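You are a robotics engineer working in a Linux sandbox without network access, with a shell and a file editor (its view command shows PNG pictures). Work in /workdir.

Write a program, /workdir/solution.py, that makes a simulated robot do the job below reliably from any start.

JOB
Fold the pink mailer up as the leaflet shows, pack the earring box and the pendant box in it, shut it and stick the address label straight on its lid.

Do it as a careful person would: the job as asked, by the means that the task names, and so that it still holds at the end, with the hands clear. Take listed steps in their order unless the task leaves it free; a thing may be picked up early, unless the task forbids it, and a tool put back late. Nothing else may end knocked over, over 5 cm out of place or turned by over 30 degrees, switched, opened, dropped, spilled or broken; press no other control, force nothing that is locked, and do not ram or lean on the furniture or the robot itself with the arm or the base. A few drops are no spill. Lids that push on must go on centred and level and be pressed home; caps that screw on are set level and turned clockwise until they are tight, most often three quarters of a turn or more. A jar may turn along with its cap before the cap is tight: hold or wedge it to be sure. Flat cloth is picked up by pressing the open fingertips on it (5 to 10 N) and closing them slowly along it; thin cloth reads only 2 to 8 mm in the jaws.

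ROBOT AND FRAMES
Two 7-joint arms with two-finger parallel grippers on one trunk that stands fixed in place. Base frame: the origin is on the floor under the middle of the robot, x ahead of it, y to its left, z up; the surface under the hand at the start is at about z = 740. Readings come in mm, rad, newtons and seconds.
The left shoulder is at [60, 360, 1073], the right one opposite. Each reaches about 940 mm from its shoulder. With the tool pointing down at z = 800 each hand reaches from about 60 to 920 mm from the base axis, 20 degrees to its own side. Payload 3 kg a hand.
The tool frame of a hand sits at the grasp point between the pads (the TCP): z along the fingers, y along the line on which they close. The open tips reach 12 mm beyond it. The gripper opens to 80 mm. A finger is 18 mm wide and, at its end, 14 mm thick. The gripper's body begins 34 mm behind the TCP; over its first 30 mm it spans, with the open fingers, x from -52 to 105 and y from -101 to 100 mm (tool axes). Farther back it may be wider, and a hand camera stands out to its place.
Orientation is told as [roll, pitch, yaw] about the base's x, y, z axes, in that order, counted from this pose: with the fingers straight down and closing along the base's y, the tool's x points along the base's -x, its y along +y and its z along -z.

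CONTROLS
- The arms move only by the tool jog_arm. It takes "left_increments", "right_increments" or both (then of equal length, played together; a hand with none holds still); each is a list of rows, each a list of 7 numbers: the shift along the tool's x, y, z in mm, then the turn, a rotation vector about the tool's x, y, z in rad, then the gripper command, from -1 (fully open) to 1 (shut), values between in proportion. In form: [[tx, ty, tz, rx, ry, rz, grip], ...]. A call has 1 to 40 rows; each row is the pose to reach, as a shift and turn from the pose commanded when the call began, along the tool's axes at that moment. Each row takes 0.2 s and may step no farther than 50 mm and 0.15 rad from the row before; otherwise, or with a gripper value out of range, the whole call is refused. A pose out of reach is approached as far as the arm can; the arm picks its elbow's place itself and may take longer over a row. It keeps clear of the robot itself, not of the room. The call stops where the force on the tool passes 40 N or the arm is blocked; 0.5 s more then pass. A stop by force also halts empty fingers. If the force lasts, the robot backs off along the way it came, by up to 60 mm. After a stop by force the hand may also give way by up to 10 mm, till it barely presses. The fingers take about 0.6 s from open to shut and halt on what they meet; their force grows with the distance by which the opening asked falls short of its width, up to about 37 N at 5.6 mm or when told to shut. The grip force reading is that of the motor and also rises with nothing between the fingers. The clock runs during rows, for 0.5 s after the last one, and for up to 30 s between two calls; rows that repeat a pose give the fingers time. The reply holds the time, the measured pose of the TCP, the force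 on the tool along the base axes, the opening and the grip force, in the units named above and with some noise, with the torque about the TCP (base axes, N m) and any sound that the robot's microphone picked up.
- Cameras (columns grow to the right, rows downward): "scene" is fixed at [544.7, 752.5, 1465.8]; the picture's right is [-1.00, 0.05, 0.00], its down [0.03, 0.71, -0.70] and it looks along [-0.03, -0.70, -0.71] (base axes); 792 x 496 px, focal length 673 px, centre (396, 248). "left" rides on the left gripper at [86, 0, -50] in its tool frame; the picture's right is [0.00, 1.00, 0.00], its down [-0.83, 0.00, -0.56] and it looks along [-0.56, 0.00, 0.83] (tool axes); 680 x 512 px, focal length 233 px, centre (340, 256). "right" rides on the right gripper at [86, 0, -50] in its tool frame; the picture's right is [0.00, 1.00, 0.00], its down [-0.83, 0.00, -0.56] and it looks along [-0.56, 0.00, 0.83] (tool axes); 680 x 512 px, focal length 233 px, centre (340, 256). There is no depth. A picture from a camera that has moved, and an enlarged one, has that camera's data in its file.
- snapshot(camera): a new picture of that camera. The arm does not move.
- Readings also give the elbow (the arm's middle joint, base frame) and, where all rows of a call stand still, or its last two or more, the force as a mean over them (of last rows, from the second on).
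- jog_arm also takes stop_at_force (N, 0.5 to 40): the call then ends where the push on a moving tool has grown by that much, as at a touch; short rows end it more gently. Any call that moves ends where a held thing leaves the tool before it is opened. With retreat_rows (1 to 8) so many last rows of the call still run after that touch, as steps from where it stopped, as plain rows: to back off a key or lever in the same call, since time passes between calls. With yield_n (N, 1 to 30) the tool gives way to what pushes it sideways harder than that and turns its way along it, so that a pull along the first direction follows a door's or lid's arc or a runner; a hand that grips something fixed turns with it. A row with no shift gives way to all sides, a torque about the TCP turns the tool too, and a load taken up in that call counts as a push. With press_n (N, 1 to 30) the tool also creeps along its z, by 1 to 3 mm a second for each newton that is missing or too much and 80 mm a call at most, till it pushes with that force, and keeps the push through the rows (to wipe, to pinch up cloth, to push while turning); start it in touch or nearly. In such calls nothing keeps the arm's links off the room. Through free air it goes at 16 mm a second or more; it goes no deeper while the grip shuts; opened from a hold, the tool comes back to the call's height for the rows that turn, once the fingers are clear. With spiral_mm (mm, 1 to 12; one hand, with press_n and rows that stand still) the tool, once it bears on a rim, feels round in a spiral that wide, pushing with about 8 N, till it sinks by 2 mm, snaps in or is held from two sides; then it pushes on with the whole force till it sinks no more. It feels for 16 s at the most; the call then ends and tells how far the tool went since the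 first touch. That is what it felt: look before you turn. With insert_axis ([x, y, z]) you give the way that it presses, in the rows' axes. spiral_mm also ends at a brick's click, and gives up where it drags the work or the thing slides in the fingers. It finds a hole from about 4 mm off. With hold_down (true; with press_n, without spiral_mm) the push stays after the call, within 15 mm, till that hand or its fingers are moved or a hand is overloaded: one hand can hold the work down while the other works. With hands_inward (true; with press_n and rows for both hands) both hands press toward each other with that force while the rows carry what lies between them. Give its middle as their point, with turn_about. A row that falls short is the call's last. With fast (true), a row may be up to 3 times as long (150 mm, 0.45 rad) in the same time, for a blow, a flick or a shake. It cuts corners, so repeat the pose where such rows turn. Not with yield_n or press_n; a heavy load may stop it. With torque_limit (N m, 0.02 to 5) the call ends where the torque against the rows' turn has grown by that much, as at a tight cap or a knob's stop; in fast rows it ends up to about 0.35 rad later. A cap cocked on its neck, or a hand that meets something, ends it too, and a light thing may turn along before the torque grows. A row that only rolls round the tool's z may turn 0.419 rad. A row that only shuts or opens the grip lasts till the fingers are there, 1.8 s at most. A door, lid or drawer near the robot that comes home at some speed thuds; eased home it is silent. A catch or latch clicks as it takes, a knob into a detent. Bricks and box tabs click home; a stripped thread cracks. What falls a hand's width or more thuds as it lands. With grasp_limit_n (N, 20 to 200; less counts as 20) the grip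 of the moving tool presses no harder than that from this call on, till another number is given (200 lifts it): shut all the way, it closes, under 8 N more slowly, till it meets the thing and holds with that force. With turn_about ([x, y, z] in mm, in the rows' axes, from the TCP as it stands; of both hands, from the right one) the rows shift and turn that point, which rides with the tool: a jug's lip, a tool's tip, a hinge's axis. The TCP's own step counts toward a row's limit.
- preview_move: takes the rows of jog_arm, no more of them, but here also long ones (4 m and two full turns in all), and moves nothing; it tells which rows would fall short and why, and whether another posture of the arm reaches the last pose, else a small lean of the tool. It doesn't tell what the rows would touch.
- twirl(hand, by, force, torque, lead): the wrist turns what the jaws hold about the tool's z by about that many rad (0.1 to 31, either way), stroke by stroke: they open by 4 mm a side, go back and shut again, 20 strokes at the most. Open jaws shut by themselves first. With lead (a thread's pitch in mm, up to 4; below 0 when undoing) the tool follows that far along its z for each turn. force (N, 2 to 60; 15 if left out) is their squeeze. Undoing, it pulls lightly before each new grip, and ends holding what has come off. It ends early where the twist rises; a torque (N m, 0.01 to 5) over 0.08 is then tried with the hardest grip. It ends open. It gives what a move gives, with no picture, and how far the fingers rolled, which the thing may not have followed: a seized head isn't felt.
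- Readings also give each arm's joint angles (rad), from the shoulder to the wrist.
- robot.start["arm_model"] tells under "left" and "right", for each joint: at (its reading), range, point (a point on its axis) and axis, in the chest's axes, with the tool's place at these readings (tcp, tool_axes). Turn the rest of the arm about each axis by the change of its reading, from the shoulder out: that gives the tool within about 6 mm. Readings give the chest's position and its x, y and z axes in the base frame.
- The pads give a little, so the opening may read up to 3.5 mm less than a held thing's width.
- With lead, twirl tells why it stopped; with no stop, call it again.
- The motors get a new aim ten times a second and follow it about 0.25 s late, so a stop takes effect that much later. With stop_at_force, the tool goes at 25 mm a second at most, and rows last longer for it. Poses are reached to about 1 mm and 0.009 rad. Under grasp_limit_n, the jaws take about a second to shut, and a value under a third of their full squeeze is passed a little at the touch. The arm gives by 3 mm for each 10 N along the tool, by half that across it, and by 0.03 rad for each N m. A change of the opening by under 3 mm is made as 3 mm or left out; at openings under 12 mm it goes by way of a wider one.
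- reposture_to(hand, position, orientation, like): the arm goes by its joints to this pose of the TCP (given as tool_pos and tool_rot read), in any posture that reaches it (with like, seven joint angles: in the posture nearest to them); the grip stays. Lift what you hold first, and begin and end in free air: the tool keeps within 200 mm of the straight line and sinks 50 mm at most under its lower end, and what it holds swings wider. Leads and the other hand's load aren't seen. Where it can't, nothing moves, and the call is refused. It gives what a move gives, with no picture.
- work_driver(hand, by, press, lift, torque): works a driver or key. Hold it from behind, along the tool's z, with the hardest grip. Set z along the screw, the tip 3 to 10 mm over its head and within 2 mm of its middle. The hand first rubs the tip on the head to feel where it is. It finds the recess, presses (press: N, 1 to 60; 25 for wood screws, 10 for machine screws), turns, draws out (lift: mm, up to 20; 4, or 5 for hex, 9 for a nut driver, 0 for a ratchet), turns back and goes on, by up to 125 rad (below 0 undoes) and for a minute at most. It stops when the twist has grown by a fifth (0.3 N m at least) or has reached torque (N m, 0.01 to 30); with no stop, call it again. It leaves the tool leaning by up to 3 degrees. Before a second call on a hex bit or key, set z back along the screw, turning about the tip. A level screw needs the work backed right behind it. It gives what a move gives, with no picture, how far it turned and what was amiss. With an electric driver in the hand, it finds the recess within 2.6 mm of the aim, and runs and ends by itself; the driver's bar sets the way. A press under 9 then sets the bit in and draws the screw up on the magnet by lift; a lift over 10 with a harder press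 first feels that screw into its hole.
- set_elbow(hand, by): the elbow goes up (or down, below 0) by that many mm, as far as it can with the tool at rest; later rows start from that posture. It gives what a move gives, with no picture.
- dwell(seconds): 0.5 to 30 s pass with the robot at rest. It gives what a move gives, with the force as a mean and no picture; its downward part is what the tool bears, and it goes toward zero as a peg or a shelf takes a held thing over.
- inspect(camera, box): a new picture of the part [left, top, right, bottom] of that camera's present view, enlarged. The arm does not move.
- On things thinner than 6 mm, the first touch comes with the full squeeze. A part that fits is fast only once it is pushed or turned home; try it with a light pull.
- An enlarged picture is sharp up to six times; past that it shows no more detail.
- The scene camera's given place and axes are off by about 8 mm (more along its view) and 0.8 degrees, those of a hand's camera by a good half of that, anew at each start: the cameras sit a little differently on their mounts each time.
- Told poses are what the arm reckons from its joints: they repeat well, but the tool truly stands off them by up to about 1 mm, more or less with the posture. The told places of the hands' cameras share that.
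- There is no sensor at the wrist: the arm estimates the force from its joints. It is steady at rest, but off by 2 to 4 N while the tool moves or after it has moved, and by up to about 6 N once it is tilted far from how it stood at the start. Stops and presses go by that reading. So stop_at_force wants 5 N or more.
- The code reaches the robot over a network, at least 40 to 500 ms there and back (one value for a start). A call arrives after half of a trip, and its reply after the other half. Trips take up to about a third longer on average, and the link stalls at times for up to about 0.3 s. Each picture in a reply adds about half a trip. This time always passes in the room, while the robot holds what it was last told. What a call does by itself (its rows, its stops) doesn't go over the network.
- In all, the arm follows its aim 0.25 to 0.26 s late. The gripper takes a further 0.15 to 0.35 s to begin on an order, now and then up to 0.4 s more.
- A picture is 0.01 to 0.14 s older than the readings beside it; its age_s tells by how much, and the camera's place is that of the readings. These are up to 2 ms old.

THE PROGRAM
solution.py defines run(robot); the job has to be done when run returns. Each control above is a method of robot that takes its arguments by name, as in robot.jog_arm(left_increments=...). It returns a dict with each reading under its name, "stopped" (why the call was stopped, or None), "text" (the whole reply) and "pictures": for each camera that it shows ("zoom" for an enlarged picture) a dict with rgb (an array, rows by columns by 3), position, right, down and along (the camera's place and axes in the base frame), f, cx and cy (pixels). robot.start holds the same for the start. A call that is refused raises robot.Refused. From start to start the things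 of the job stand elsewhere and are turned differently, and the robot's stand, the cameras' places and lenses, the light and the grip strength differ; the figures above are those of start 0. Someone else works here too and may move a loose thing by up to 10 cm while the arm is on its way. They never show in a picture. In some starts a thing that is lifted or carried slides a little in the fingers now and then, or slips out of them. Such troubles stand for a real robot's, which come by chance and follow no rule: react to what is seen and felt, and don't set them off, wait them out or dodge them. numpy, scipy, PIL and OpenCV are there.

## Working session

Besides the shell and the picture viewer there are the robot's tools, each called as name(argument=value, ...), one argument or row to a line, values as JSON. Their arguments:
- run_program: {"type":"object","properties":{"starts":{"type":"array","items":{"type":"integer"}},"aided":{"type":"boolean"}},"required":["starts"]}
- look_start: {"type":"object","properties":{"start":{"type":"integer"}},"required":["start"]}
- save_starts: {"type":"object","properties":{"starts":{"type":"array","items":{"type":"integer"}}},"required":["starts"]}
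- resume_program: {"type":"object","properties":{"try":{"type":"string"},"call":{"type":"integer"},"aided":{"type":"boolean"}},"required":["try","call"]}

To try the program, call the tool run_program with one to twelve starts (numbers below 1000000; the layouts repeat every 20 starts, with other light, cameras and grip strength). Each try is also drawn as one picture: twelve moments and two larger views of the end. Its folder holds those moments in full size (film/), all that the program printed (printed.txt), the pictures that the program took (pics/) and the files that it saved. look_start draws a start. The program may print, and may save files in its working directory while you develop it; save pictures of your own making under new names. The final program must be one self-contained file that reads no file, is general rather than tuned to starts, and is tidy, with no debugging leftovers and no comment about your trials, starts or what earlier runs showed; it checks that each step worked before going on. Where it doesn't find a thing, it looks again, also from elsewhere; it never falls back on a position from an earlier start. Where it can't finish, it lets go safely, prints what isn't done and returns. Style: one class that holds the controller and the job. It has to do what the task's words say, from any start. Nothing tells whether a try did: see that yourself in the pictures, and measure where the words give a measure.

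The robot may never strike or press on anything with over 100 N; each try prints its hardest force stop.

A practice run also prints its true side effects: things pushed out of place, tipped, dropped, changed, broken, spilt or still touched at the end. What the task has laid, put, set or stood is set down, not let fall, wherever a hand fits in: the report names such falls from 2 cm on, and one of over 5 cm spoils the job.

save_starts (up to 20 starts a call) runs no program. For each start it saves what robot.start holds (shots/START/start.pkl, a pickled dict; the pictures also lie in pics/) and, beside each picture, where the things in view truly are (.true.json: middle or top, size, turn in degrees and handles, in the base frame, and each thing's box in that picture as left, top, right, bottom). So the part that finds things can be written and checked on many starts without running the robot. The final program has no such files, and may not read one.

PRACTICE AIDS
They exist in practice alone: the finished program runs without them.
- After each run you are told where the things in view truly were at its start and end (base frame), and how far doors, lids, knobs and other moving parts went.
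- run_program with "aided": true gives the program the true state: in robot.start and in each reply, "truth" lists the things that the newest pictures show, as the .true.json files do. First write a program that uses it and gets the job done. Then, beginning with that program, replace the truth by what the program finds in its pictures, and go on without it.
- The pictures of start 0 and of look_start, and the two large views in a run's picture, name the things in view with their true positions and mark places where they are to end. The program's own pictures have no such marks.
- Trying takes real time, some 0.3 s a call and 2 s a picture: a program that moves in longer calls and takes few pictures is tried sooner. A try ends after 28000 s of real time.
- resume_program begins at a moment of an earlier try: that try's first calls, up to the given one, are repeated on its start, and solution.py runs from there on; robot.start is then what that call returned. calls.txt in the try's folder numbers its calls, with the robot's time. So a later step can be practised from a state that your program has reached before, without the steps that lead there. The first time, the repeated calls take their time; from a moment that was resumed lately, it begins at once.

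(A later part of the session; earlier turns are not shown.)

```bash
cd /workdir; cat src/d_job.py
```

```text
# ---------------------------------------------------------------- the job

class Job:
    RAISE_PLACE = (500, 30, -82)
    ROLL_PLACE = (460, 80, -105)
    PACK_PLACE = (520, 30, -90)

    def __init__(self, robot):
        self.robot = robot
        self.reading = robot.start
        self.aim = {hand: self.measured(hand) for hand in (LEFT, RIGHT)}
        self.gap = {LEFT: 80, RIGHT: 80}
        self.mounts = {LEFT: np.zeros(6), RIGHT: np.zeros(6)}
        self.backgrounds = {}
        self.mailer, self.doubt = {}, {}
        self.table_edge, self.clicks = None, 0
        self.work_at(0, 0, FACING)

    def steps(self):
        return [
            ("find the mailer", self.survey),
            ("draw the mailer near", self.draw_near),
            ("fold the front wall up", self.fold_front_wall),
            ("fold the right front ear in", self.fold_front_ear, 1),
            ("fold the right back ear in", self.fold_back_ear, 1),
            ("fold the left front ear in", self.fold_front_ear, -1),
            ("fold the left back ear in", self.fold_back_ear, -1),
            ("crease the left wall", self.crease_left_wall),
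            ("raise the back wall and lock the left wall", self.lock_left_wall),
            ("turn the right back ear in again", self.refold_back_ear),
            ("lock the right wall", self.lock_right_wall),
            ("set the mailer square", self.set_square),
            ("pack the pendant box", self.pack, PENDANT_BOX, 25),
            ("pack the earring box", self.pack, EARRING_BOX, -24),
            ("fold the tuck flap and the right lid wing", self.fold_tuck_and_wing),
            ("fold the left lid wing", self.fold_left_wing),
            ("shut the lid", self.shut_lid),
            ("stick the label on", self.stick_label),
            ("press the label down", self.press_label),
        ]

    def run(self):
        steps = self.steps()
        for number, (name, step, *arguments) in enumerate(steps):
            if not self.attempt(name, step, arguments):
                print("Not done:", "; ".join(name for name, *_ in steps[number:]))
                return
        print("The mailer is folded, packed, shut and labelled.")

    def attempt(self, name, step, arguments):
        for _ in range(1):
            try:
                step(*arguments)
                return True
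            except (Trouble, self.robot.Refused) as trouble:
                print(f"Could not {name}: {trouble}")
        return False

    # ---- moving

    def work_at(self, x, y, yaw):
        self.origin, self.axes = vec(x, y, TABLE), turn(Z, yaw)

    def work_on(self, state):
        self.work_at(state["x"], state["y"], state["yaw"])

    def measured(self, hand):
        """The fingertips' place and the tool axes in the base frame."""
        axes = Rotation.from_euler("xyz", self.reading[f"{hand}_tool_rot"]).as_matrix() @ FLAT_TOOL
        return vec(*self.reading[f"{hand}_tool_pos"]) + TIP * axes[:, 2], axes

    def tip(self, hand):
        return (self.aim[hand][0] - self.origin) @ self.axes

    def give(self, hand):
        """How far the fingertips are pushed off their aim."""
        return (self.measured(hand)[0] - self.aim[hand][0]) @ self.axes

    def hear(self, reading):
        self.reading = reading
        self.clicks += sum(line.count("click") for line in reading["text"].splitlines() if "heard" in line)

    def wait(self, seconds):
        self.hear(self.robot.dwell(seconds=seconds))

    def follow(self, hand, poses, step=30, **options):
        """Move through poses of the working frame in rows of at most step mm; True if stopped by a touch."""
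        tip, axes = self.aim[hand]
        targets = []
        for new_tip, new_axes, *gap in poses:
            self.gap[hand] = gap[0] if gap else self.gap[hand]
            new_tip, new_axes = self.origin + self.axes @ new_tip, axes if new_axes is None else self.axes @ new_axes
            before, after = split(hand, axes), split(hand, new_axes)
            count = int(max(1, np.ceil(np.linalg.norm(new_tip - tip) / step - 1e-6),
                            np.ceil(np.linalg.norm(after - before) / (0.1 if step < 40 else 0.14))))
            targets += [(tip + (new_tip - tip) * share, join(before + (after - before) * share), self.gap[hand])
                        for share in np.arange(1, count + 1) / count]
            tip, axes = new_tip, new_axes
        for first in range(0, len(targets), 40):
            batch, (tip, axes) = targets[first:first + 40], self.aim[hand]
            rows = [np.r_[(t - TIP * a[:, 2] - tip) @ axes + TIP * Z, Rotation.from_matrix(axes.T @ a).as_rotvec(),
                          1 - gap / 40].tolist() for t, a, gap in batch]
            self.hear(self.robot.jog_arm(**{f"{hand}_increments": rows}, **options))
            self.aim[hand] = batch[-1][:2]
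            stopped = self.reading["stopped"]
            if stopped:
                self.aim = {each: self.measured(each) for each in self.aim}
                if "stop_at_force" in options and "force" in stopped:
                    return True
                raise Trouble(f"the {hand} hand was stopped: {stopped}")
            if "short" in self.reading["text"]:
                shortfall = np.linalg.norm(self.give(hand))
                self.aim[hand] = self.measured(hand)
                if shortfall > 8:
                    raise Trouble(f"the {hand} hand falls {shortfall:.0f} mm short")
        return False

    def go(self, hand, tip, axes=None, gap=None, step=30, **options):
        return self.follow(hand, [(vec(*tip), axes, self.gap[hand] if gap is None else gap)], step, **options)

    def shift(self, hand, by, step=30, **options):
        return self.go(hand, self.tip(hand) + by, step=step, **options)

    def grip(self, hand, gap, **options):
        self.follow(hand, [(self.tip(hand), None, gap)] * 3, **options)

    def rise(self, hand, height=130):
        self.shift(hand, 8 * Z, step=4)
        self.shift(hand, max(12, height - self.tip(hand)[2]) * Z)

    def park(self, side):
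        """Hold a hand high over its own side of the table."""
        frame = self.origin, self.axes
        self.work_at(0, 0, FACING)
        self.go(HAND[side], (side * 330, 480, 260), DOWN, step=45)
        self.origin, self.axes = frame

    def hold_down(self, hand, u, v, lean, depth, hover=100):
        """Pin the card to the table with the open fingertips, the hand leaning toward the back."""
        axes = turn(X, -lean) @ DOWN
        self.follow(hand, [(vec(u, v, z + sink(axes)), axes, 80) for z in (hover, 7)])
        self.go(hand, (u, v, sink(axes) - depth), step=1.5)

    def haul(self, hand, poses, place):
        """Go through poses on the mailer while taking it along to a place."""
        start = vec(*(self.mailer[key] for key in ("x", "y", "yaw")))
        moved = []
        for number, (tip, axes) in enumerate(poses, 1):
            x, y, yaw = start + (place - start) * number / len(poses)
            frame = turn(Z, yaw)
            moved.append(((vec(x, y, TABLE) + frame @ tip - self.origin) @ self.axes, self.axes.T @ frame @ axes))
        self.follow(hand, moved)
        self.mailer.update(zip(("x", "y", "yaw"), place))
        self.work_on(self.mailer)

    def way_to(self, place):
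        """How far the mailer is from a place, in mm, with a degree counting as three."""
        x, y, yaw = place
        return max(np.hypot(x - self.mailer["x"], y - self.mailer["y"]), 3 * abs(yaw - self.mailer["yaw"]))

    # ---- looking

    def view(self, hand):
        """A picture from a hand at rest, with the corrected camera and the part that the hands leave free."""
        self.wait(0.5)
        picture = self.robot.snapshot(camera=hand)["pictures"][hand]
        view = dict(camera=hand, f=picture["f"], centre=vec(picture["cx"], picture["cy"]) - 0.5,
                    told=(vec(*picture["position"]), np.c_[picture["right"], picture["down"], picture["along"]]),
                    log=np.log(np.float32(picture["rgb"]) + 8))
        mount(view, self.mounts[hand])
        hands = [body for each in self.aim
                 for body in hand_solids(*self.measured(each), self.reading[f"{each}_finger_gap"])]
        view["free"] = np.pad(1 - draw(view, hands)[4:-4, 4:-4], 4)
        if hand not in self.backgrounds:
            table = project(view, np.stack(np.meshgrid(range(380, 860, 8), range(-520, 520, 8), [TABLE]), -1)[:, :, 0])
            self.backgrounds[hand] = np.median(sample(view["log"], table)[sample(view["free"], table) > 0.9], 0)
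        view["background"] = self.backgrounds[hand]
        return view

    def measure(self, views, expected):
        """Fit the mailer to views; expected gives the angles of hinges that may have changed much."""
        guess = {**self.mailer, **expected}
        slack = {key: 3 for key in MAILER["panels"] if key in guess}
        slack.update(dict.fromkeys(expected, 12), x=15, y=15, yaw=6)
        state, doubt, share = fit(views, MAILER, guess, slack)
        if share < 0.6:
            guess = search(views[-1], MAILER, guess, 130, np.arange(-45, 46, 3))[1]
            state, doubt, share = max((state, doubt, share), fit(views, MAILER, guess, slack), key=lambda f: f[2])
        scanned = dict(state)
        for key in expected:
            scanned[key] = scan(views, MAILER, scanned, key, range(0, 121, 6))
        if scanned != state:
            state, doubt, share = max((state, doubt, share), fit(views, MAILER, scanned, slack), key=lambda f: f[2])
        return state, doubt, share

    def look(self, hand, expected=None):
        """Find the mailer anew, from farther up if need be, and work in its frame."""
        for _ in range(3):
            state, doubt, share = self.measure([self.view(hand)], expected or {})
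            if share > 0.5 and max(doubt["x"], doubt["y"], doubt["yaw"] * 2) < 1.5:
                self.mailer, self.doubt = state, doubt
                self.work_on(state)
                return
            self.shift(hand, 40 * Z)
        raise Trouble("the mailer is not seen as expected")

    def require(self, key, least, most=180):
        if not least <= self.mailer[key] <= most:
            raise Trouble(f"the {key} stands at {self.mailer[key]:.0f} degrees")

    def survey(self):
        """Find the flat mailer and, from several views of it, the hand cameras' mounting errors."""
        for side in HAND:
            self.park(side)
        self.work_at(0, 0, FACING)
        views, guess = [], None
        for side, hand in HAND.items():
            views.append(self.view(hand))
            self.go(hand, (side * 70, 450, 250), DOWN, step=45)
            views.append(self.view(hand))
            if guess is None:
                middle = dict(x=550, y=0, z=TABLE + 1.5, yaw=FACING)
                guess = search(views[-1], MAILER, middle, 250, np.arange(-180, 180, 4))[1]
            for u, v, yaw in ((130, 560, 90), (-40, 520, -55)):
                self.go(hand, (side * u, v, 230), turn(Z, side * yaw) @ DOWN, step=45)
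                views.append(self.view(hand))
            self.park(side)
        slack = dict(x=20, y=20, yaw=8)
        guess = fit(views[1:2], MAILER, guess, slack)[0]
        self.mailer, self.doubt, share = fit(views, MAILER, guess, slack, self.mounts)
        if share < 0.6:
            raise Trouble("the views of the flat mailer do not agree")
        self.table_edge = table_edge(views)
        self.work_on(self.mailer)

    def find(self, hand, thing, guess, reach):
        """A jewellery box or the label within reach of a guess, or None."""
        view = self.view(hand)
        label = thing is LABEL
        if reach:
            turns = np.arange(-180 if label else -90, 180 if label else 90, 5)
            guess = search(view, thing, dict(guess, yaw=FACING), reach, turns, FEEDER_TOP if label else None)[1]
        state, _, share = fit([view], thing, guess, dict(x=15, y=15, yaw=15))
        return state if share > 0.55 else None

    def close_in(self, hand, thing, guess, viewpoints, hover):
        """Find a thing from one of the viewpoints, then hover by it until it is seen to lie still."""
        for viewpoint in viewpoints:
            self.work_at(0, 0, FACING)
            self.go(hand, viewpoint, DOWN, gap=80, step=45)
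            state = self.find(hand, thing, guess, 300)
            for _ in range(4):
                if state is None:
                    break
                self.work_on(state)
                self.follow(hand, hover)
                before, state = state, self.find(hand, thing, state, 0) or self.find(hand, thing, state, 130)
                if state and np.hypot(state["x"] - before["x"], state["y"] - before["y"]) < 8:
                    self.work_on(state)
                    return state
            self.rise(hand, 200)
        raise Trouble(f"the {thing['name']} is not found")

    # ---- folding the tray

    def draw_near(self):
        """Slide the blank square to the table's edge, pressing on the wall top that lies farther from it."""
        side = 1 if self.mailer["yaw"] > FACING else -1
        hand, place = HAND[side], vec(self.table_edge + 68, -5, FACING)
        axes = turn(Y, -side * 20) @ tool(-Z, side * X)
        spot = vec(side * 155, 0, sink(axes) - 0.5)
        for _ in range(5):
            self.go(hand, (side * 110, 0, 150), turn(Y, side * 20) @ axes, gap=80, step=45)
            self.look(hand)
            way = self.way_to(place)
            if way < 6:
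                self.go(hand, (side * 200, 0, 170), DOWN, step=45)
                return
            self.follow(hand, [(spot + 60 * Z, axes), (spot + 8 * Z, axes)])
            self.go(hand, spot, step=1.5)
            here = vec(*(self.mailer[key] for key in ("x", "y", "yaw")))
            self.haul(hand, [(spot, axes)] * int(way / 3 + 1), here + (place - here) * 1.12)
            self.rise(hand, 60)
        raise Trouble("the mailer does not follow the hand")

    def lift_edge(self, hand, at, reach, bite, preload, relief, angle, hover=80):
        """Feel for a flat flap's edge with the back of a finger and swing it up; returns the flap's reach."""
        outward, low = at(1, 0)[0] - at(0, 0)[0], 1.5 - bite
        self.follow(hand, [at(reach + 6, hover), at(reach + 6, 5)])
        self.follow(hand, [at(reach + 6, low)], step=2)
        out = reach - preload
        for _ in range(5):
            self.follow(hand, [at(out, low)], step=2)
            give = self.give(hand) @ outward
            if give > preload - 0.6:
                break
            out -= max(1, preload - give)
        else:
            raise Trouble("no edge is felt")
        reach = out + give
        self.follow(hand, [at(*flap_arc(reach - preload * max(0, 1 - a / 50) + relief * min(a / 90, 1), bite, a)
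                              + (0, 1.5 * max(0, 1 - a / 30))) for a in [1.5, 3, 5, 7.5, *span(10, angle, 3.5)]])
        return reach

    def fold_front_wall(self):
        self.go(LEFT, (-150, -90, 150), tool(-Z, -X), gap=0, step=45)
        self.go(RIGHT, (85, 26, 130), DOWN, step=45)
        self.look(RIGHT)
        self.hold_down(RIGHT, 85, 26, 8, 4.5)
        at = finger_back(vec(-52, -53.4, 0), -Y, -X, -6)
        reach = self.lift_edge(LEFT, at, 61, 10, 1, 0, 156, hover=50)
        self.wait(7)
        self.follow(LEFT, [at(*flap_arc(reach, 10, a)) for a in span(151, 70, 6)])
        self.rise(LEFT)
        self.rise(RIGHT)
        self.look(LEFT, {"front wall": 86})
        self.require("front wall", 70)

    def fold_front_ear(self, side):
        hand, other, ear = HAND[side], HAND[-side], part(side, "front ear")
        self.go(hand, (side * 160, -54, 130))
        self.go(other, (-side * 60, 165, 130), DOWN)
        self.go(hand, (side * 120, -10, 130), tool(-Z, side * X), gap=30)
        self.look(hand)
        self.hold_down(other, -side * 60, 168, 4, 3)
        wall, now = self.mailer["front wall"], self.mailer.get(ear, 0)
        self.follow(hand, [front_ear_pinch(side, wall, now, 56)])
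        self.follow(hand, [front_ear_pinch(side, wall, now)], step=12)
        self.grip(hand, 0)
        self.follow(hand, [front_ear_pinch(side, 87, a) for a in span(now, 150, 5.5)])
        self.wait(6)
        self.follow(hand, [front_ear_pinch(side, 87, a) for a in span(150, 90, 6)])
        self.grip(hand, 30)
        self.follow(hand, [front_ear_pinch(side, 87, 90, 56)])
        self.go(hand, (side * 30, -10, 125))
        self.look(hand, {ear: 86, "front wall": 86})
        self.go(hand, (side * 170, 0, 130), DOWN)
        self.rise(other)
        self.require(ear, 70)

    def fold_back_ear(self, side):
        hand, other, ear = HAND[side], HAND[-side], part(side, "back ear")
        self.go(other, (-side * 115, 26, 130))
        self.go(hand, (side * 150, 83, 130), DOWN, gap=0)
        self.look(hand)
        self.hold_down(other, -side * 115, 26, 4, 4.5)
        at = finger_back(vec(side * 80, 83, 0), side * X, -Y, 2)
        reach = self.lift_edge(hand, at, 50, 2, 2, 2, 46)
        self.wait(1)
        self.follow(hand, [at(reach + 4, 30), at(reach + 4, 8)], step=10)
        most = 140 if side > 0 else 150
        self.follow(hand, [at(*flap_arc(reach, 11, a)) for a in span(20, most, 4.5)])
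        self.wait(6)
        self.follow(hand, [at(*flap_arc(reach, 11, a)) for a in span(most - 5, 70, 8)])
        self.rise(hand, 110)
        self.go(hand, (side * 30, 116, 130))
        self.look(hand, {ear: 0.58 * most})
        self.go(hand, (side * 170, 40, 130))
        if side > 0:
            self.rise(other)
        self.require(ear, 65)

    def curl_wall(self, side):
        """Bend an inner wall up so that a pad can get under its edge."""
        hand, inner = HAND[side], part(side, "inner wall")
        self.lift_edge(hand, finger_back(vec(side * 147.3, 0, 0), side * X, -Y, 2), 63, 2, 2, 3, 66)
        self.wait(4)
        self.shift(hand, vec(side * 45, 0, 10), step=8)
        self.rise(hand, 100)
        self.look(hand, {inner: 17, part(side, "wall top"): 11})

    def roll_wall(self, side, keys, v, pitch):
        hand = HAND[side]
        tip, axes, gap = roll_pose(side, *keys[0], v, pitch, out=8)
        self.follow(hand, [(tip + 70 * Z, axes, gap), (tip, axes)])
        self.follow(hand, [roll_pose(side, *keys[0], v, pitch)], step=2)
        self.follow(hand, roll_path(side, keys, v, pitch))

    def crease_left_wall(self):
        """Roll the left wall once while the back wall still lies flat, so that it stays hooked over."""
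        keys = [(0, 28, 70), (20, 35, 70), (45, 45, 70), (70, 55, 70), (90, 65, 70),
                (90, 90, 70), (90, 110, 60), (90, 130, 45), (90, 150, 30)]
        self.curl_wall(-1)
        self.roll_wall(-1, keys, -12, 6)
        self.wait(6)
        self.follow(LEFT, roll_path(-1, keys[:2:-1], -12, 6))
        self.rise(LEFT, 170)
        self.rise(RIGHT)
        self.go(LEFT, (-200, -40, 160), DOWN)
        self.look(LEFT, {"left outer wall": 50, "left wall top": 34, "left inner wall": 50})

    def squeeze_wall(self, side, v):
        """Straddle a rolled wall and squeeze its foot until the tabs click."""
        hand, clicks = HAND[side], self.clicks
        self.go(hand, (side * 78.7, v, 28.5), DOWN, gap=15, step=2)
        self.go(hand, (side * 79, v, 17), step=1.5)
        self.grip(hand, 0)
        self.grip(hand, 30)
        self.rise(hand, 150)
        if self.clicks == clicks:
            raise Trouble("the tabs do not click")
        self.mailer.update({part(side, name): 90 for name in ("outer wall", "wall top", "inner wall")})

    def lock_left_wall(self):
        """Raise the back wall by its right ear, and hold it while the left wall is rolled over both ears."""
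        self.go(LEFT, (-260, -40, 180))
        self.go(RIGHT, (130, 120, 130), DOWN, gap=30)
        self.look(RIGHT)
        ear = self.mailer["right back ear"]
        self.follow(RIGHT, [back_ear_pinch(0, ear, 60)])
        self.follow(RIGHT, [back_ear_pinch(0, ear)], step=12)
        self.grip(RIGHT, 0)
        poses = [back_ear_pinch(a, np.interp(a, [30, 72], [ear, 48])) for a in [*span(2, 45, 2.05), *span(47, 90, 2.7)]]
        self.haul(RIGHT, poses[:22], self.RAISE_PLACE)
        self.follow(RIGHT, poses[22:])
        self.go(LEFT, (-160, -10, 140), gap=80)
        self.look(LEFT, {"back wall": 90, "right back ear": 48})
        self.require("back wall", 80)
        tip, axes, _ = wall_push(-1, 50, 54, 80, 24, out=10)
        self.follow(LEFT, [(tip + (-20, 0, 70), axes), (tip + (-3, 0, 10), axes)])
        self.go(LEFT, tip, step=4)
        keys = [(54, 80, 24), (54, 52, 24), (46, 48, 19), (36, 44, 10), (30, 34, 4), (27, 22, 0)]
        self.follow(LEFT, [wall_push(-1, a, *keys[0]) for a in span(48, 90, 3)])
        self.follow(LEFT, [wall_push(-1, 90, *key) for first, last in zip(keys, keys[1:])
                           for key in np.linspace(first, last, 6)[1:]])
        self.squeeze_wall(-1, -8)
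        self.grip(RIGHT, 30)
        self.follow(RIGHT, [back_ear_pinch(90, 48, 60)], step=10)
        self.go(RIGHT, (190, -20, 150), DOWN, gap=80)
        self.look(RIGHT, {"right back ear": 65})

    def hold_left_wall(self):
        self.go(LEFT, (-79.7, -38, 100), turn(X, 15) @ DOWN, gap=30)
        self.go(LEFT, (-79.7, -46, 68))
        self.go(LEFT, (-79.7, -38, 38), step=8)
        self.grip(LEFT, 0)
        self.go(LEFT, (-79.7, -38, 35.5), step=1)

    def carry(self, place, roll=0):
        """Slide the mailer to a place by its left wall."""
        axes = turn(X, 15) @ DOWN
        self.haul(LEFT, [(vec(-79.7, -38, 38), axes)] * int(self.way_to(place) / 5 + 2), place)
        self.go(LEFT, (-79.7, -38, 35.5), turn(Y, roll) @ axes, step=1)

    def refold_back_ear(self):
        self.hold_left_wall()
        self.look(RIGHT)
        now = self.mailer["right back ear"]
        tip, axes, gap = back_ear_push(now, 6)
        self.follow(RIGHT, [(tip + (25, -20, 50), axes, gap), (tip + (20, 0, 0), axes)])
        self.go(RIGHT, tip, step=5)
        self.follow(RIGHT, [back_ear_push(a) for a in span(now + 5, 145, 5)])
        self.wait(6)
        self.follow(RIGHT, [back_ear_push(a) for a in span(145, 65, 10)])
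        self.shift(RIGHT, vec(30, -10, 60))
        self.go(RIGHT, (190, -20, 150), DOWN)
        self.look(RIGHT, {"right back ear": 86})

    def lock_right_wall(self):
        self.go(RIGHT, (260, -40, 150), DOWN)
        self.carry(self.ROLL_PLACE, roll=1)
        self.go(RIGHT, (200, 0, 130), DOWN, gap=0)
        self.look(RIGHT)
        self.curl_wall(1)
        self.roll_wall(1, [(0, 28, 50), (20, 35, 60), (45, 45, 70), (70, 55, 70), (90, 65, 70), (90, 90, 70),
                           (90, 110, 60), (90, 130, 45), (90, 150, 30), (90, 165, 20)], -5, 0)
        self.squeeze_wall(1, -5)
        self.mailer.update({part(side, name): 90 for side in HAND for name in ("front ear", "back ear")})

    def set_square(self):
        self.go(RIGHT, (280, -40, 200), DOWN)
        self.carry(self.PACK_PLACE)
        self.grip(LEFT, 30)
        self.rise(LEFT, 130)
        self.go(LEFT, (-120, -70, 130), DOWN, gap=80)
        self.look(LEFT, {"front wall": 90, "back wall": 90, "lid": 0})

    # ---- packing

    def pack(self, box, u):
        width = box["width"]
        guess = dict(x=550, y=300, z=TABLE + BOARD_HEIGHT + box["half"], yaw=FACING)
        self.close_in(LEFT, box, guess, [(-320, 520, 200), (-300, 620, 260), (-400, 480, 260)],
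                      [(vec(0, -4, 100), DOWN, width + 22)])
        self.go(LEFT, (0, -4, 40))
        self.go(LEFT, (0, -4, 18), step=8)
        self.grip(LEFT, 0, grasp_limit_n=20)
        if abs(self.reading["left_finger_gap"] - width) > 5:
            raise Trouble(f"the {box['name']} is not between the fingers")
        self.go(LEFT, (0, -4, 30), step=4)
        self.go(LEFT, (0, -4, 90))
        self.view(LEFT)
        self.work_on(self.mailer)
        self.follow(LEFT, [(vec(-200, -40, 90), DOWN), (vec(u, -30, 90), DOWN)])
        self.view(LEFT)
        self.go(LEFT, (u, 0, 85), step=10)
        self.go(LEFT, (u, 0, 35), step=10)
        self.go(LEFT, (u, 0, 22), step=3)
        self.grip(LEFT, width + 3, grasp_limit_n=200)
        self.go(LEFT, (u, 0, 110), step=15)
        self.go(LEFT, (u - 20, -46, 130), gap=80)
        self.look(LEFT)
        self.go(LEFT, (-260, -50, 150))

    # ---- shutting

    def fold_wing(self, side):
        hand = HAND[side]
        tip, axes, gap = wing_push(side, 0)
        self.follow(hand, [(tip + (side * 50, 20, 65), axes, gap), (tip + 12 * Y, axes)])
        self.go(hand, tip, step=3)
        self.follow(hand, [wing_push(side, a) for a in span(5, 161, 5)])
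        self.wait(6)
        self.follow(hand, [wing_push(side, a) for a in span(150, 80, 10)])
        self.shift(hand, vec(side * 80, 0, 60))
        self.look(hand, {part(side, "lid wing"): 92})

    def fold_tuck_and_wing(self):
        self.go(LEFT, (-260, 0, 230))
        self.follow(LEFT, [(*lid_corner_pinch(70), 30)])
        self.look(LEFT)
        self.follow(LEFT, [lid_corner_pinch()], step=10)
        self.grip(LEFT, 0)
        tip, axes, gap = tuck_push(0)
        self.follow(RIGHT, [(vec(260, 60, 260), axes, gap), (tip + (0, 15, 50), axes), (tip + 12 * Y, axes)])
        self.go(RIGHT, tip, step=3)
        self.follow(RIGHT, [tuck_push(a) for a in span(4, 116, 4)])
        self.wait(6)
        self.follow(RIGHT, [tuck_push(a) for a in span(110, 50, 8)])
        self.go(RIGHT, (200, 60, 260))
        self.look(RIGHT, {"tuck flap": 64})
        self.fold_wing(1)

    def fold_left_wing(self):
        tuck = self.mailer["tuck flap"] - 4
        self.follow(RIGHT, [(vec(200, -30, 260), tool(-Z, X), 40), tuck_pinch(tuck, 60)])
        self.follow(RIGHT, [tuck_pinch(tuck)], step=10)
        self.grip(RIGHT, 0)
        self.shift(RIGHT, -3 * Z, step=1)
        self.grip(LEFT, 30)
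        self.follow(LEFT, [lid_corner_pinch(70)], step=15)
        self.fold_wing(-1)
        self.shift(RIGHT, 3 * Z, step=1)
        self.grip(RIGHT, 40)
        self.follow(RIGHT, [tuck_pinch(tuck, 50)], step=10)

    def shut_lid(self):
        self.go(LEFT, (-230, -10, 200), turn(Y, -20) @ tool(-Z, -X), gap=80)
        self.go(RIGHT, (0, 0, 260), tool(-Z, X))
        self.look(LEFT, {"tuck flap": 62})
        tuck = self.mailer["tuck flap"]
        tip, axes, gap = lid_straddle(0, tuck - 15, 0)
        self.follow(RIGHT, [(tip + 40 * Z, axes, gap), (tip, axes)], step=20)
        self.follow(RIGHT, [lid_straddle(np.interp(a, [60, 80], [0, 6]), a, 0) for a in span(tuck - 12, 90, 3.3)]
                    + [lid_straddle(6, a, lean) for a, lean in np.linspace((90, 0), (115, -27), 10)[1:]]
                    + [lid_straddle(lid, 115, lid - 33) for lid in span(8, 68, 2)])
        self.follow(RIGHT, [lid_straddle(lid, 115, lean, True) for lid, lean in np.linspace((68, 35), (72, 0), 10)]
                    + [lid_straddle(lid, 115, 0, True) for lid in span(72, 91, 1.5)])
        self.wait(3)
        self.rise(RIGHT, 90)
        self.go(RIGHT, (0, -35, 90), gap=0)
        self.go(RIGHT, (0, -35, 67), step=8)
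        self.go(RIGHT, (0, -35, 57), step=1)
        self.rise(RIGHT, 200)
        self.park(1)
        self.mailer.update({"tuck flap": 92, "left lid wing": 92, "right lid wing": 92})
        self.go(LEFT, (-170, -20, 110))
        self.look(LEFT, {"lid": 90})
        self.require("lid", 86)
        self.go(LEFT, (-200, 0, 250), DOWN)

    # ---- the label

    def stick_label(self):
        guess = dict(x=520, y=-300, z=TABLE + FEEDER_HEIGHT, yaw=FACING)
        self.close_in(RIGHT, LABEL, guess, [(320, 520, 240), (300, 620, 280), (400, 480, 280)],
                      [(vec(0, 30, 170), DOWN, 80)])
        pinch = vec(-8, -27, 82)
        outside = pinch + 70 * LABEL_AWAY
        self.follow(RIGHT, [(outside + 60 * Z, LABEL_AXES, 40), (outside - 8 * Z, LABEL_AXES)])
        self.view(RIGHT)
        self.go(RIGHT, pinch, step=8)
        self.grip(RIGHT, 0)
        self.view(RIGHT)
        self.shift(RIGHT, vec(0, 8, 56), step=2)
        self.shift(RIGHT, 30 * Z, step=5)
        self.view(RIGHT)
        self.work_on(self.mailer)
        self.go(LEFT, (-190, 70, 110), DOWN)
        self.look(LEFT)
        self.go(RIGHT, (13, -7, 170), LABEL_AXES, step=20)
        self.go(RIGHT, (13, -7, 135), step=10)
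        self.view(RIGHT)
        self.view(LEFT)
        self.go(RIGHT, (13, -7, 112), step=3)
        self.follow(RIGHT, [(vec(13, v, z), None) for v, z in ((-15, 102), (-20.5, 93), (-24, 85), (-25.5, 79.5))], step=2)
        axes = turn(X, -26) @ tool(-Z, Y)
        self.follow(LEFT, [(vec(-150, 130, 170), axes, 0), (vec(21, 60, 130), axes), (vec(21, 23, 74), axes)])
        self.go(LEFT, (21, 23, 62.5), step=1.5)
        self.follow(RIGHT, [(self.tip(RIGHT) + (0, 3.2, 3.8), None, 16)] * 3)
        self.shift(RIGHT, vec(-8, -28, 0), step=1.5)
        self.shift(RIGHT, vec(-10, -20, 15), step=5)
        self.go(RIGHT, (0, -120, 200))
        self.go(LEFT, (21, 23, 80), step=5)
        self.go(LEFT, (-100, 100, 170))
        self.go(RIGHT, (150, -60, 240))
        self.park(1)

    def press_label(self):
        for v in (12, -4, -18, -31):
            self.go(LEFT, (21, v, 80), tool(-Z, Y))
            self.go(LEFT, (21, v, 66), step=5)
            self.go(LEFT, (21, v, 58), step=1.5)
            self.go(LEFT, (21, v, 80), step=8)
        self.go(LEFT, (21, -40, 180), gap=80)
        self.look(LEFT)
        self.park(-1)


def run(robot):
    Job(robot).run()
```

```bash
cd /workdir; cat src/dev.py; cat dry.py; cat k; cat /tmp/k.py
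```

```text
# ================= dev wrapper (not part of the final program)
import pickle, sys, traceback, inspect as _insp
np.set_printoptions(suppress=True,precision=1,linewidth=250)
_LOG=open('log.txt','w')
def _p(*a): _LOG.write(' '.join(map(str,a))+'\n'); _LOG.flush()
_print=print
def print(*a): _p('PRINT',*a); _print(*a)
_ab=lambda k:''.join(w[0] for w in k.split())
_RG=[[-2.86,2.86],[-1.73,1.73],[-2.86,2.86],[0.1,3.04],[-2.86,2.86],[-0.576,3.12],[-3.65,2.08]]
class _Robot:
    def __init__(s,r): s.r=r; s.n=0; s.start=r.start; s.Refused=r.Refused; s.th={}; s.pic=None; s.fresh={}
    def __getattr__(s,k):
        def f(**kw):
            o=getattr(s.r,k)(**kw); s.n+=1
            t=o.get('truth') or []
            if isinstance(t,dict): t=t['things']
            if k in('snapshot','inspect'): s.fresh={x['name']:x for x in t}; s.pic=list(o['pictures'].values())[0]
            s.th.update({x['name']:x for x in t})
            return o
        return f
class Dev(Job):
    KEEP=('aim','gap','mounts','backgrounds','mailer','doubt','clicks','origin','axes')
    def steps(s):
        S=Job.steps(s); return S[FIRST:LAST]
    def attempt(s,name,step,arguments):
        i=[x[0] for x in Job.steps(s)].index(name)
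        s.states[i]=(s.robot.n,pickle.dumps({k:v for k,v in s.__dict__.items() if k not in('robot','reading','states','track','seen','stage')}).hex()); pickle.dump(s.states,open('states.pkl','wb'))
        s.stage=i; _p(f'=== {i} {name} #{s.robot.n} t={s.reading["time_s"]:.0f}')
        ok=Job.attempt(s,name,step,arguments); pickle.dump(s.track,open('track.pkl','wb'))
        if ok and i+1==LAST:
            s.states[i+1]=(s.robot.n,pickle.dumps({k:v for k,v in s.__dict__.items() if k not in('robot','reading','states','track','seen','stage')}).hex()); pickle.dump(s.states,open('states.pkl','wb'))
        if not ok:
            for c in('left','right','scene'): s.robot.snapshot(camera=c)
        return ok
    def line(s): return ','.join(f'{f.function}:{f.lineno}' for f in _insp.stack(0)[2:] if f.function not in('go','shift','grip','rise','follow','measure','look','view','find'))  .split(',attempt')[0]
    def follow(s,hand,poses,step=30,**kw):
        a=s.aim[hand]; fr=(s.origin,s.axes)
        try: return Job.follow(s,hand,poses,step,**kw)
        finally:
            o=s.reading; g=LEFT if hand==RIGHT else RIGHT; f=lambda k:(vec(*o[k+'_force'])@s.axes).round().astype(int)
            s.track.append((s.stage,hand,a,[(s.origin+s.axes@p[0],None if p[1] is None else s.axes@p[1],*p[2:]) for p in poses],s.gap[hand],s.aim[g],s.gap[g],o[hand+'_joint angles'],fr))
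            m=[min(q-a,c-q) for q,(a,c) in zip(o[hand+'_joint angles'],_RG)]
            _p(f" m#{s.robot.n} {s.line()} {hand[0]}{s.tip(hand)} e{s.give(hand)} F{f(hand)} g{o[hand+'_finger_gap']:.1f} oF{f(g)} q{np.argmin(m)+1}:{min(m):.2f}",o['stopped'] or '',*[l for l in o['text'].split('\n') if 'heard' in l or 'short' in l])
    def view(s,hand):
        v=Job.view(s,hand); v['n']=s.robot.n
        s.seen[s.robot.n]=dict(view={k:x for k,x in v.items() if k not in('log','free')},hands={h:(s.measured(h),s.reading[h+'_finger_gap']) for h in s.aim},truth=s.robot.fresh,mailer=dict(s.mailer),where=s.line())
        s.seen[s.robot.n]['jpg']=cv2.imencode('.png',s.robot.pic['rgb'])[1]
        pickle.dump(s.seen.pop(s.robot.n),open(f'view{s.robot.n:04d}.pkl','wb'))
        return v
    def measure(s,views,expected,*a,**k):
        st,d,sh=r=Job.measure(s,views,expected,*a,**k); T=s.robot.fresh; t=T.get('pink mailer')
        pickle.dump((expected,r),open(f'fit{s.robot.n:04d}.pkl','wb'))
        tr=lambda k:('%.0f'%T['pink mailer '+k]['now'] if 'pink mailer '+k in T else '?')
        _p(f" L#{s.robot.n} {s.line()} {views[-1]['camera'][0]} sh{sh:.2f} ({st['x']:.1f},{st['y']:.1f},{st['yaw']:.1f})±{max(d['x'],d['y']):.1f}",(f"err{vec(st['x'],st['y'],st['yaw'])-(*t['centre'][:2],t['yaw'])} tilt{t['tilt']}" if t else ''),
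           *[f"{_ab(k)}{'*' if k in expected else ''}={st[k]:.0f}±{d.get(k,0):.0f}/{tr(k)}" for k in MAILER['panels'] if k in st and (k in expected or tr(k)!='?' and abs(st[k]-float(tr(k)))>3)])
        return r
    def find(s,hand,thing,guess,reach):
        st=Job.find(s,hand,thing,guess,reach); t=s.robot.fresh.get(thing['name'].replace('label','address label'))
        _p(f" F#{s.robot.n} {s.line()} {thing['name']}",st and vec(st['x'],st['y'],st['yaw']),'err',st and t and vec(st['x'],st['y'],st['yaw'])-(*t['centre'][:2],t['yaw']))
        return st
def run(robot):
    r=_Robot(robot); j=Dev(r); j.states={}; j.track=[]; j.seen={}; j.stage=FIRST
    if RESUME: r.n=RESUME[0]; j.__dict__.update(pickle.loads(bytes.fromhex(RESUME[1])))
    try: exp(j) if 'exp' in globals() else j.run()
    except Exception: _p(traceback.format_exc())
    _p('mounts',j.mounts,'t=%.0f'%j.reading['time_s'])
import pickle,glob,sys,types
import kin
exec(''.join(open(f).read() for f in sorted(glob.glob('src/[a-d]_*.py'))))
np.set_printoptions(suppress=True,precision=1,linewidth=200)
LAY=pickle.load(open('tmp/layouts.pkl','rb'))
def hbox(g):
    g=g/2; return dict(body=(-21,21,-101,101,46,117),black=(-52,-20,-18,18,56,94),cam=(78,114,-14,14,62,98),brk=(20,80,-14,14,72,110),wrist=(-48,48,-48,48,124,260),f1=(-9,9,g,g+14,0,20),f2=(-9,9,-g-14,-g,0,20),k1=(-10,10,g,g+26,28,46),k2=(-10,10,-g-26,-g,28,46))
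from functools import lru_cache
@lru_cache(None)
def hpts(g):
    P=[];N=[]
    for n,b in hbox(g).items():
        ax=[np.linspace(b[2*i],b[2*i+1],int((b[2*i+1]-b[2*i])/12)+2) for i in range(3)]; q=np.stack(np.meshgrid(*ax,indexing='ij'),-1); m=np.zeros(q.shape[:3],bool); m[[0,-1]]=m[:,[0,-1]]=m[:,:,[0,-1]]=True; q=q[m]
        if n=='wrist': q[:,:2]*=(50/np.maximum(50,np.hypot(q[:,0],q[:,1])))[:,None]
        P.append(q*[1,1,-1]); N+=[n]*len(q)
    return np.vstack(P),N
def bsdf(q,b):
    d=np.abs(q-vec(b[0]+b[1],b[2]+b[3],b[4]+b[5])/2)-vec(b[1]-b[0],b[3]-b[2],b[5]-b[4])/2
    if b[4]==124: d=np.c_[np.hypot(q[:,0],q[:,1])-50,d[:,2]]
    return np.linalg.norm(np.maximum(d,0),axis=1)+np.minimum(d.max(1),0)
class Dry(Job):
    def __init__(s,n):
        s.L=LAY[n]; s.aim={h:(vec(480,330*(1 if h==LEFT else -1),1000),FLAT_TOOL) for h in(LEFT,RIGHT)}; s.gap={LEFT:80,RIGHT:80}; s.clicks=0; s.rec=[]; s.table_edge=350; s.doubt={}
        m=s.L['pink mailer']; s.mailer=dict(x=m[0],y=m[1],z=741.5,yaw=m[3]); s.work_on(s.mailer); s.robot=types.SimpleNamespace(Refused=KeyError); s.reading={'left_finger_gap':46}
        s.hook(n)
    def hook(s,n): pass
    def survey(s): pass
    def wait(s,t): pass
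    def view(s,h): pass
    def give(s,h): return vec(2*np.sign(s.tip(h)[0]),-1,0)
    def look(s,h,e=None,**k): s.mailer.update(e or {}); s.work_on(s.mailer)
    def find(s,h,thing,*a): m=s.L[thing['name'].replace('label','address label')]; return dict(x=m[0],y=m[1],z=m[2],yaw=m[3])
    def haul(s,h,poses,place):
        a=vec(*(s.mailer[k] for k in('x','y','yaw'))); Job.haul(s,h,poses,place)
        if s.stage==1: s.mailer.update(zip(('x','y','yaw'),a+(place-a)/1.12)); s.work_on(s.mailer)
    def follow(s,h,poses,step=30,**k):
        tip,axes=s.aim[h]; import inspect
        where=[f'{f.function}:{f.lineno}' for f in inspect.stack(0)[1:5] if f.function not in('go','shift','grip','rise','<module>','dry')][0]
        for t,a,*g in poses:
            s.gap[h]=g[0] if g else s.gap[h]; t=s.origin+s.axes@t; a=axes if a is None else s.axes@a; b,c=split(h,axes),split(h,a); n=int(max(np.linalg.norm(t-tip)/15,np.linalg.norm(c-b)/.15))+1
            for k in np.arange(1,n+1)/n: s.aim[h]=(tip+(t-tip)*k,join(b+(c-b)*k)); s.rec.append((s.stage,where,h,dict(s.aim),dict(s.gap),dict(s.mailer)))
            tip,axes=t,a
        s.clicks+=1
def dry(n,cls=Dry):
    j=cls(n)
    for j.stage,(name,f,*a) in enumerate(j.steps()): f(*a)
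    return j
def obstacles(j,stage):
    L=j.L; O=[('feeder',L['label feeder'],(-60,60,-65,59,0,75)),('board',L['order board'],(-60,60,-120,120,0,11))]
    if stage<17: O+=[('label',L['address label'],(-30,30,-40,40,73,76))]
    if stage<12: O+=[('pendant',L['pendant box'],(-22,22,-43,43,0,29))]
    if stage<13: O+=[('earring',L['earring box'],(-24,24,-31,31,0,29))]
    return O
def static(j,lim=15):
    out={}
    for i,(stage,where,h,aim,gap,m) in enumerate(j.rec):
        P,N=hpts(round(gap[h])); W=P@aim[h][1].T+aim[h][0]; C=np.vstack(solids(MAILER,m)) if i%3==0 else None
        for n,p,b in obstacles(j,stage):
            f=lambda W:bsdf((W-vec(p[0],p[1],740))@turn(Z,p[3]),b)
            d=f(W); k=(stage,n)
            if not(stage in(12,13) and n=='board' or stage==17 and n=='feeder' and 0) and d.min()<out.get(k,(lim,))[0]: out[k]=(d.min(),where,N[d.argmin()])
            if C is not None and stage<12:
                d=f(C).min(); k=(stage,n+'-card')
                if d<out.get(k,(5,))[0]: out[k]=(d,where,'')
    return ' '.join(f'{k[0]}:{k[1]}/{v[2]}={v[0]:.0f}@{v[1].split(":")[1]}' for k,v in out.items())
def hands(j,lim=15):
    out={}
    for stage,where,h,aim,gap,m in j.rec:
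        o=LEFT if h==RIGHT else RIGHT
        if np.linalg.norm(aim[h][0]-aim[o][0])>400: continue
        P,N=hpts(round(gap[h])); q=((P@aim[h][1].T+aim[h][0]-aim[o][0])@aim[o][1])*[1,1,-1]
        for n,b in hbox(gap[o]).items():
            d=bsdf(q,b)
            if d.min()<out.get((stage,where),(lim,))[0]: out[stage,where]=(d.min(),N[d.argmin()],n)
    return ' '.join(f'{k[0]}:{k[1]}:{v[1]}-{v[2]}={v[0]:.0f}' for k,v in out.items())
def margins(j,lim=.15):
    q={h:kin.V(*kin.AM[h]['at']) for h in(LEFT,RIGHT)}; out={}
    for stage,where,h,aim,gap,m in j.rec:
        t,a=aim[h]; q[h],e,mg=kin.ik(h,t-12*a[:,2],a,q[h],10); v=mg.min() if e<.01 else -e
        if v<out.get((stage,where),(lim,))[0]: out[stage,where]=(v,h[0],mg.argmin()+1)
    return ' '.join(f'{k[0]}:{k[1]}:{v[1]}q{v[2]}={v[0]:.2f}' for k,v in out.items())
#!/bin/bash
cd /workdir; PYTHONPATH=/workdir:$PYTHONPATH python3 /tmp/k.py
from dry import *
j=dry(0); print(len(j.rec)); print('hands',hands(j)); print('ik',margins(j))
for n in range(20): print(n,static(dry(n)))
```

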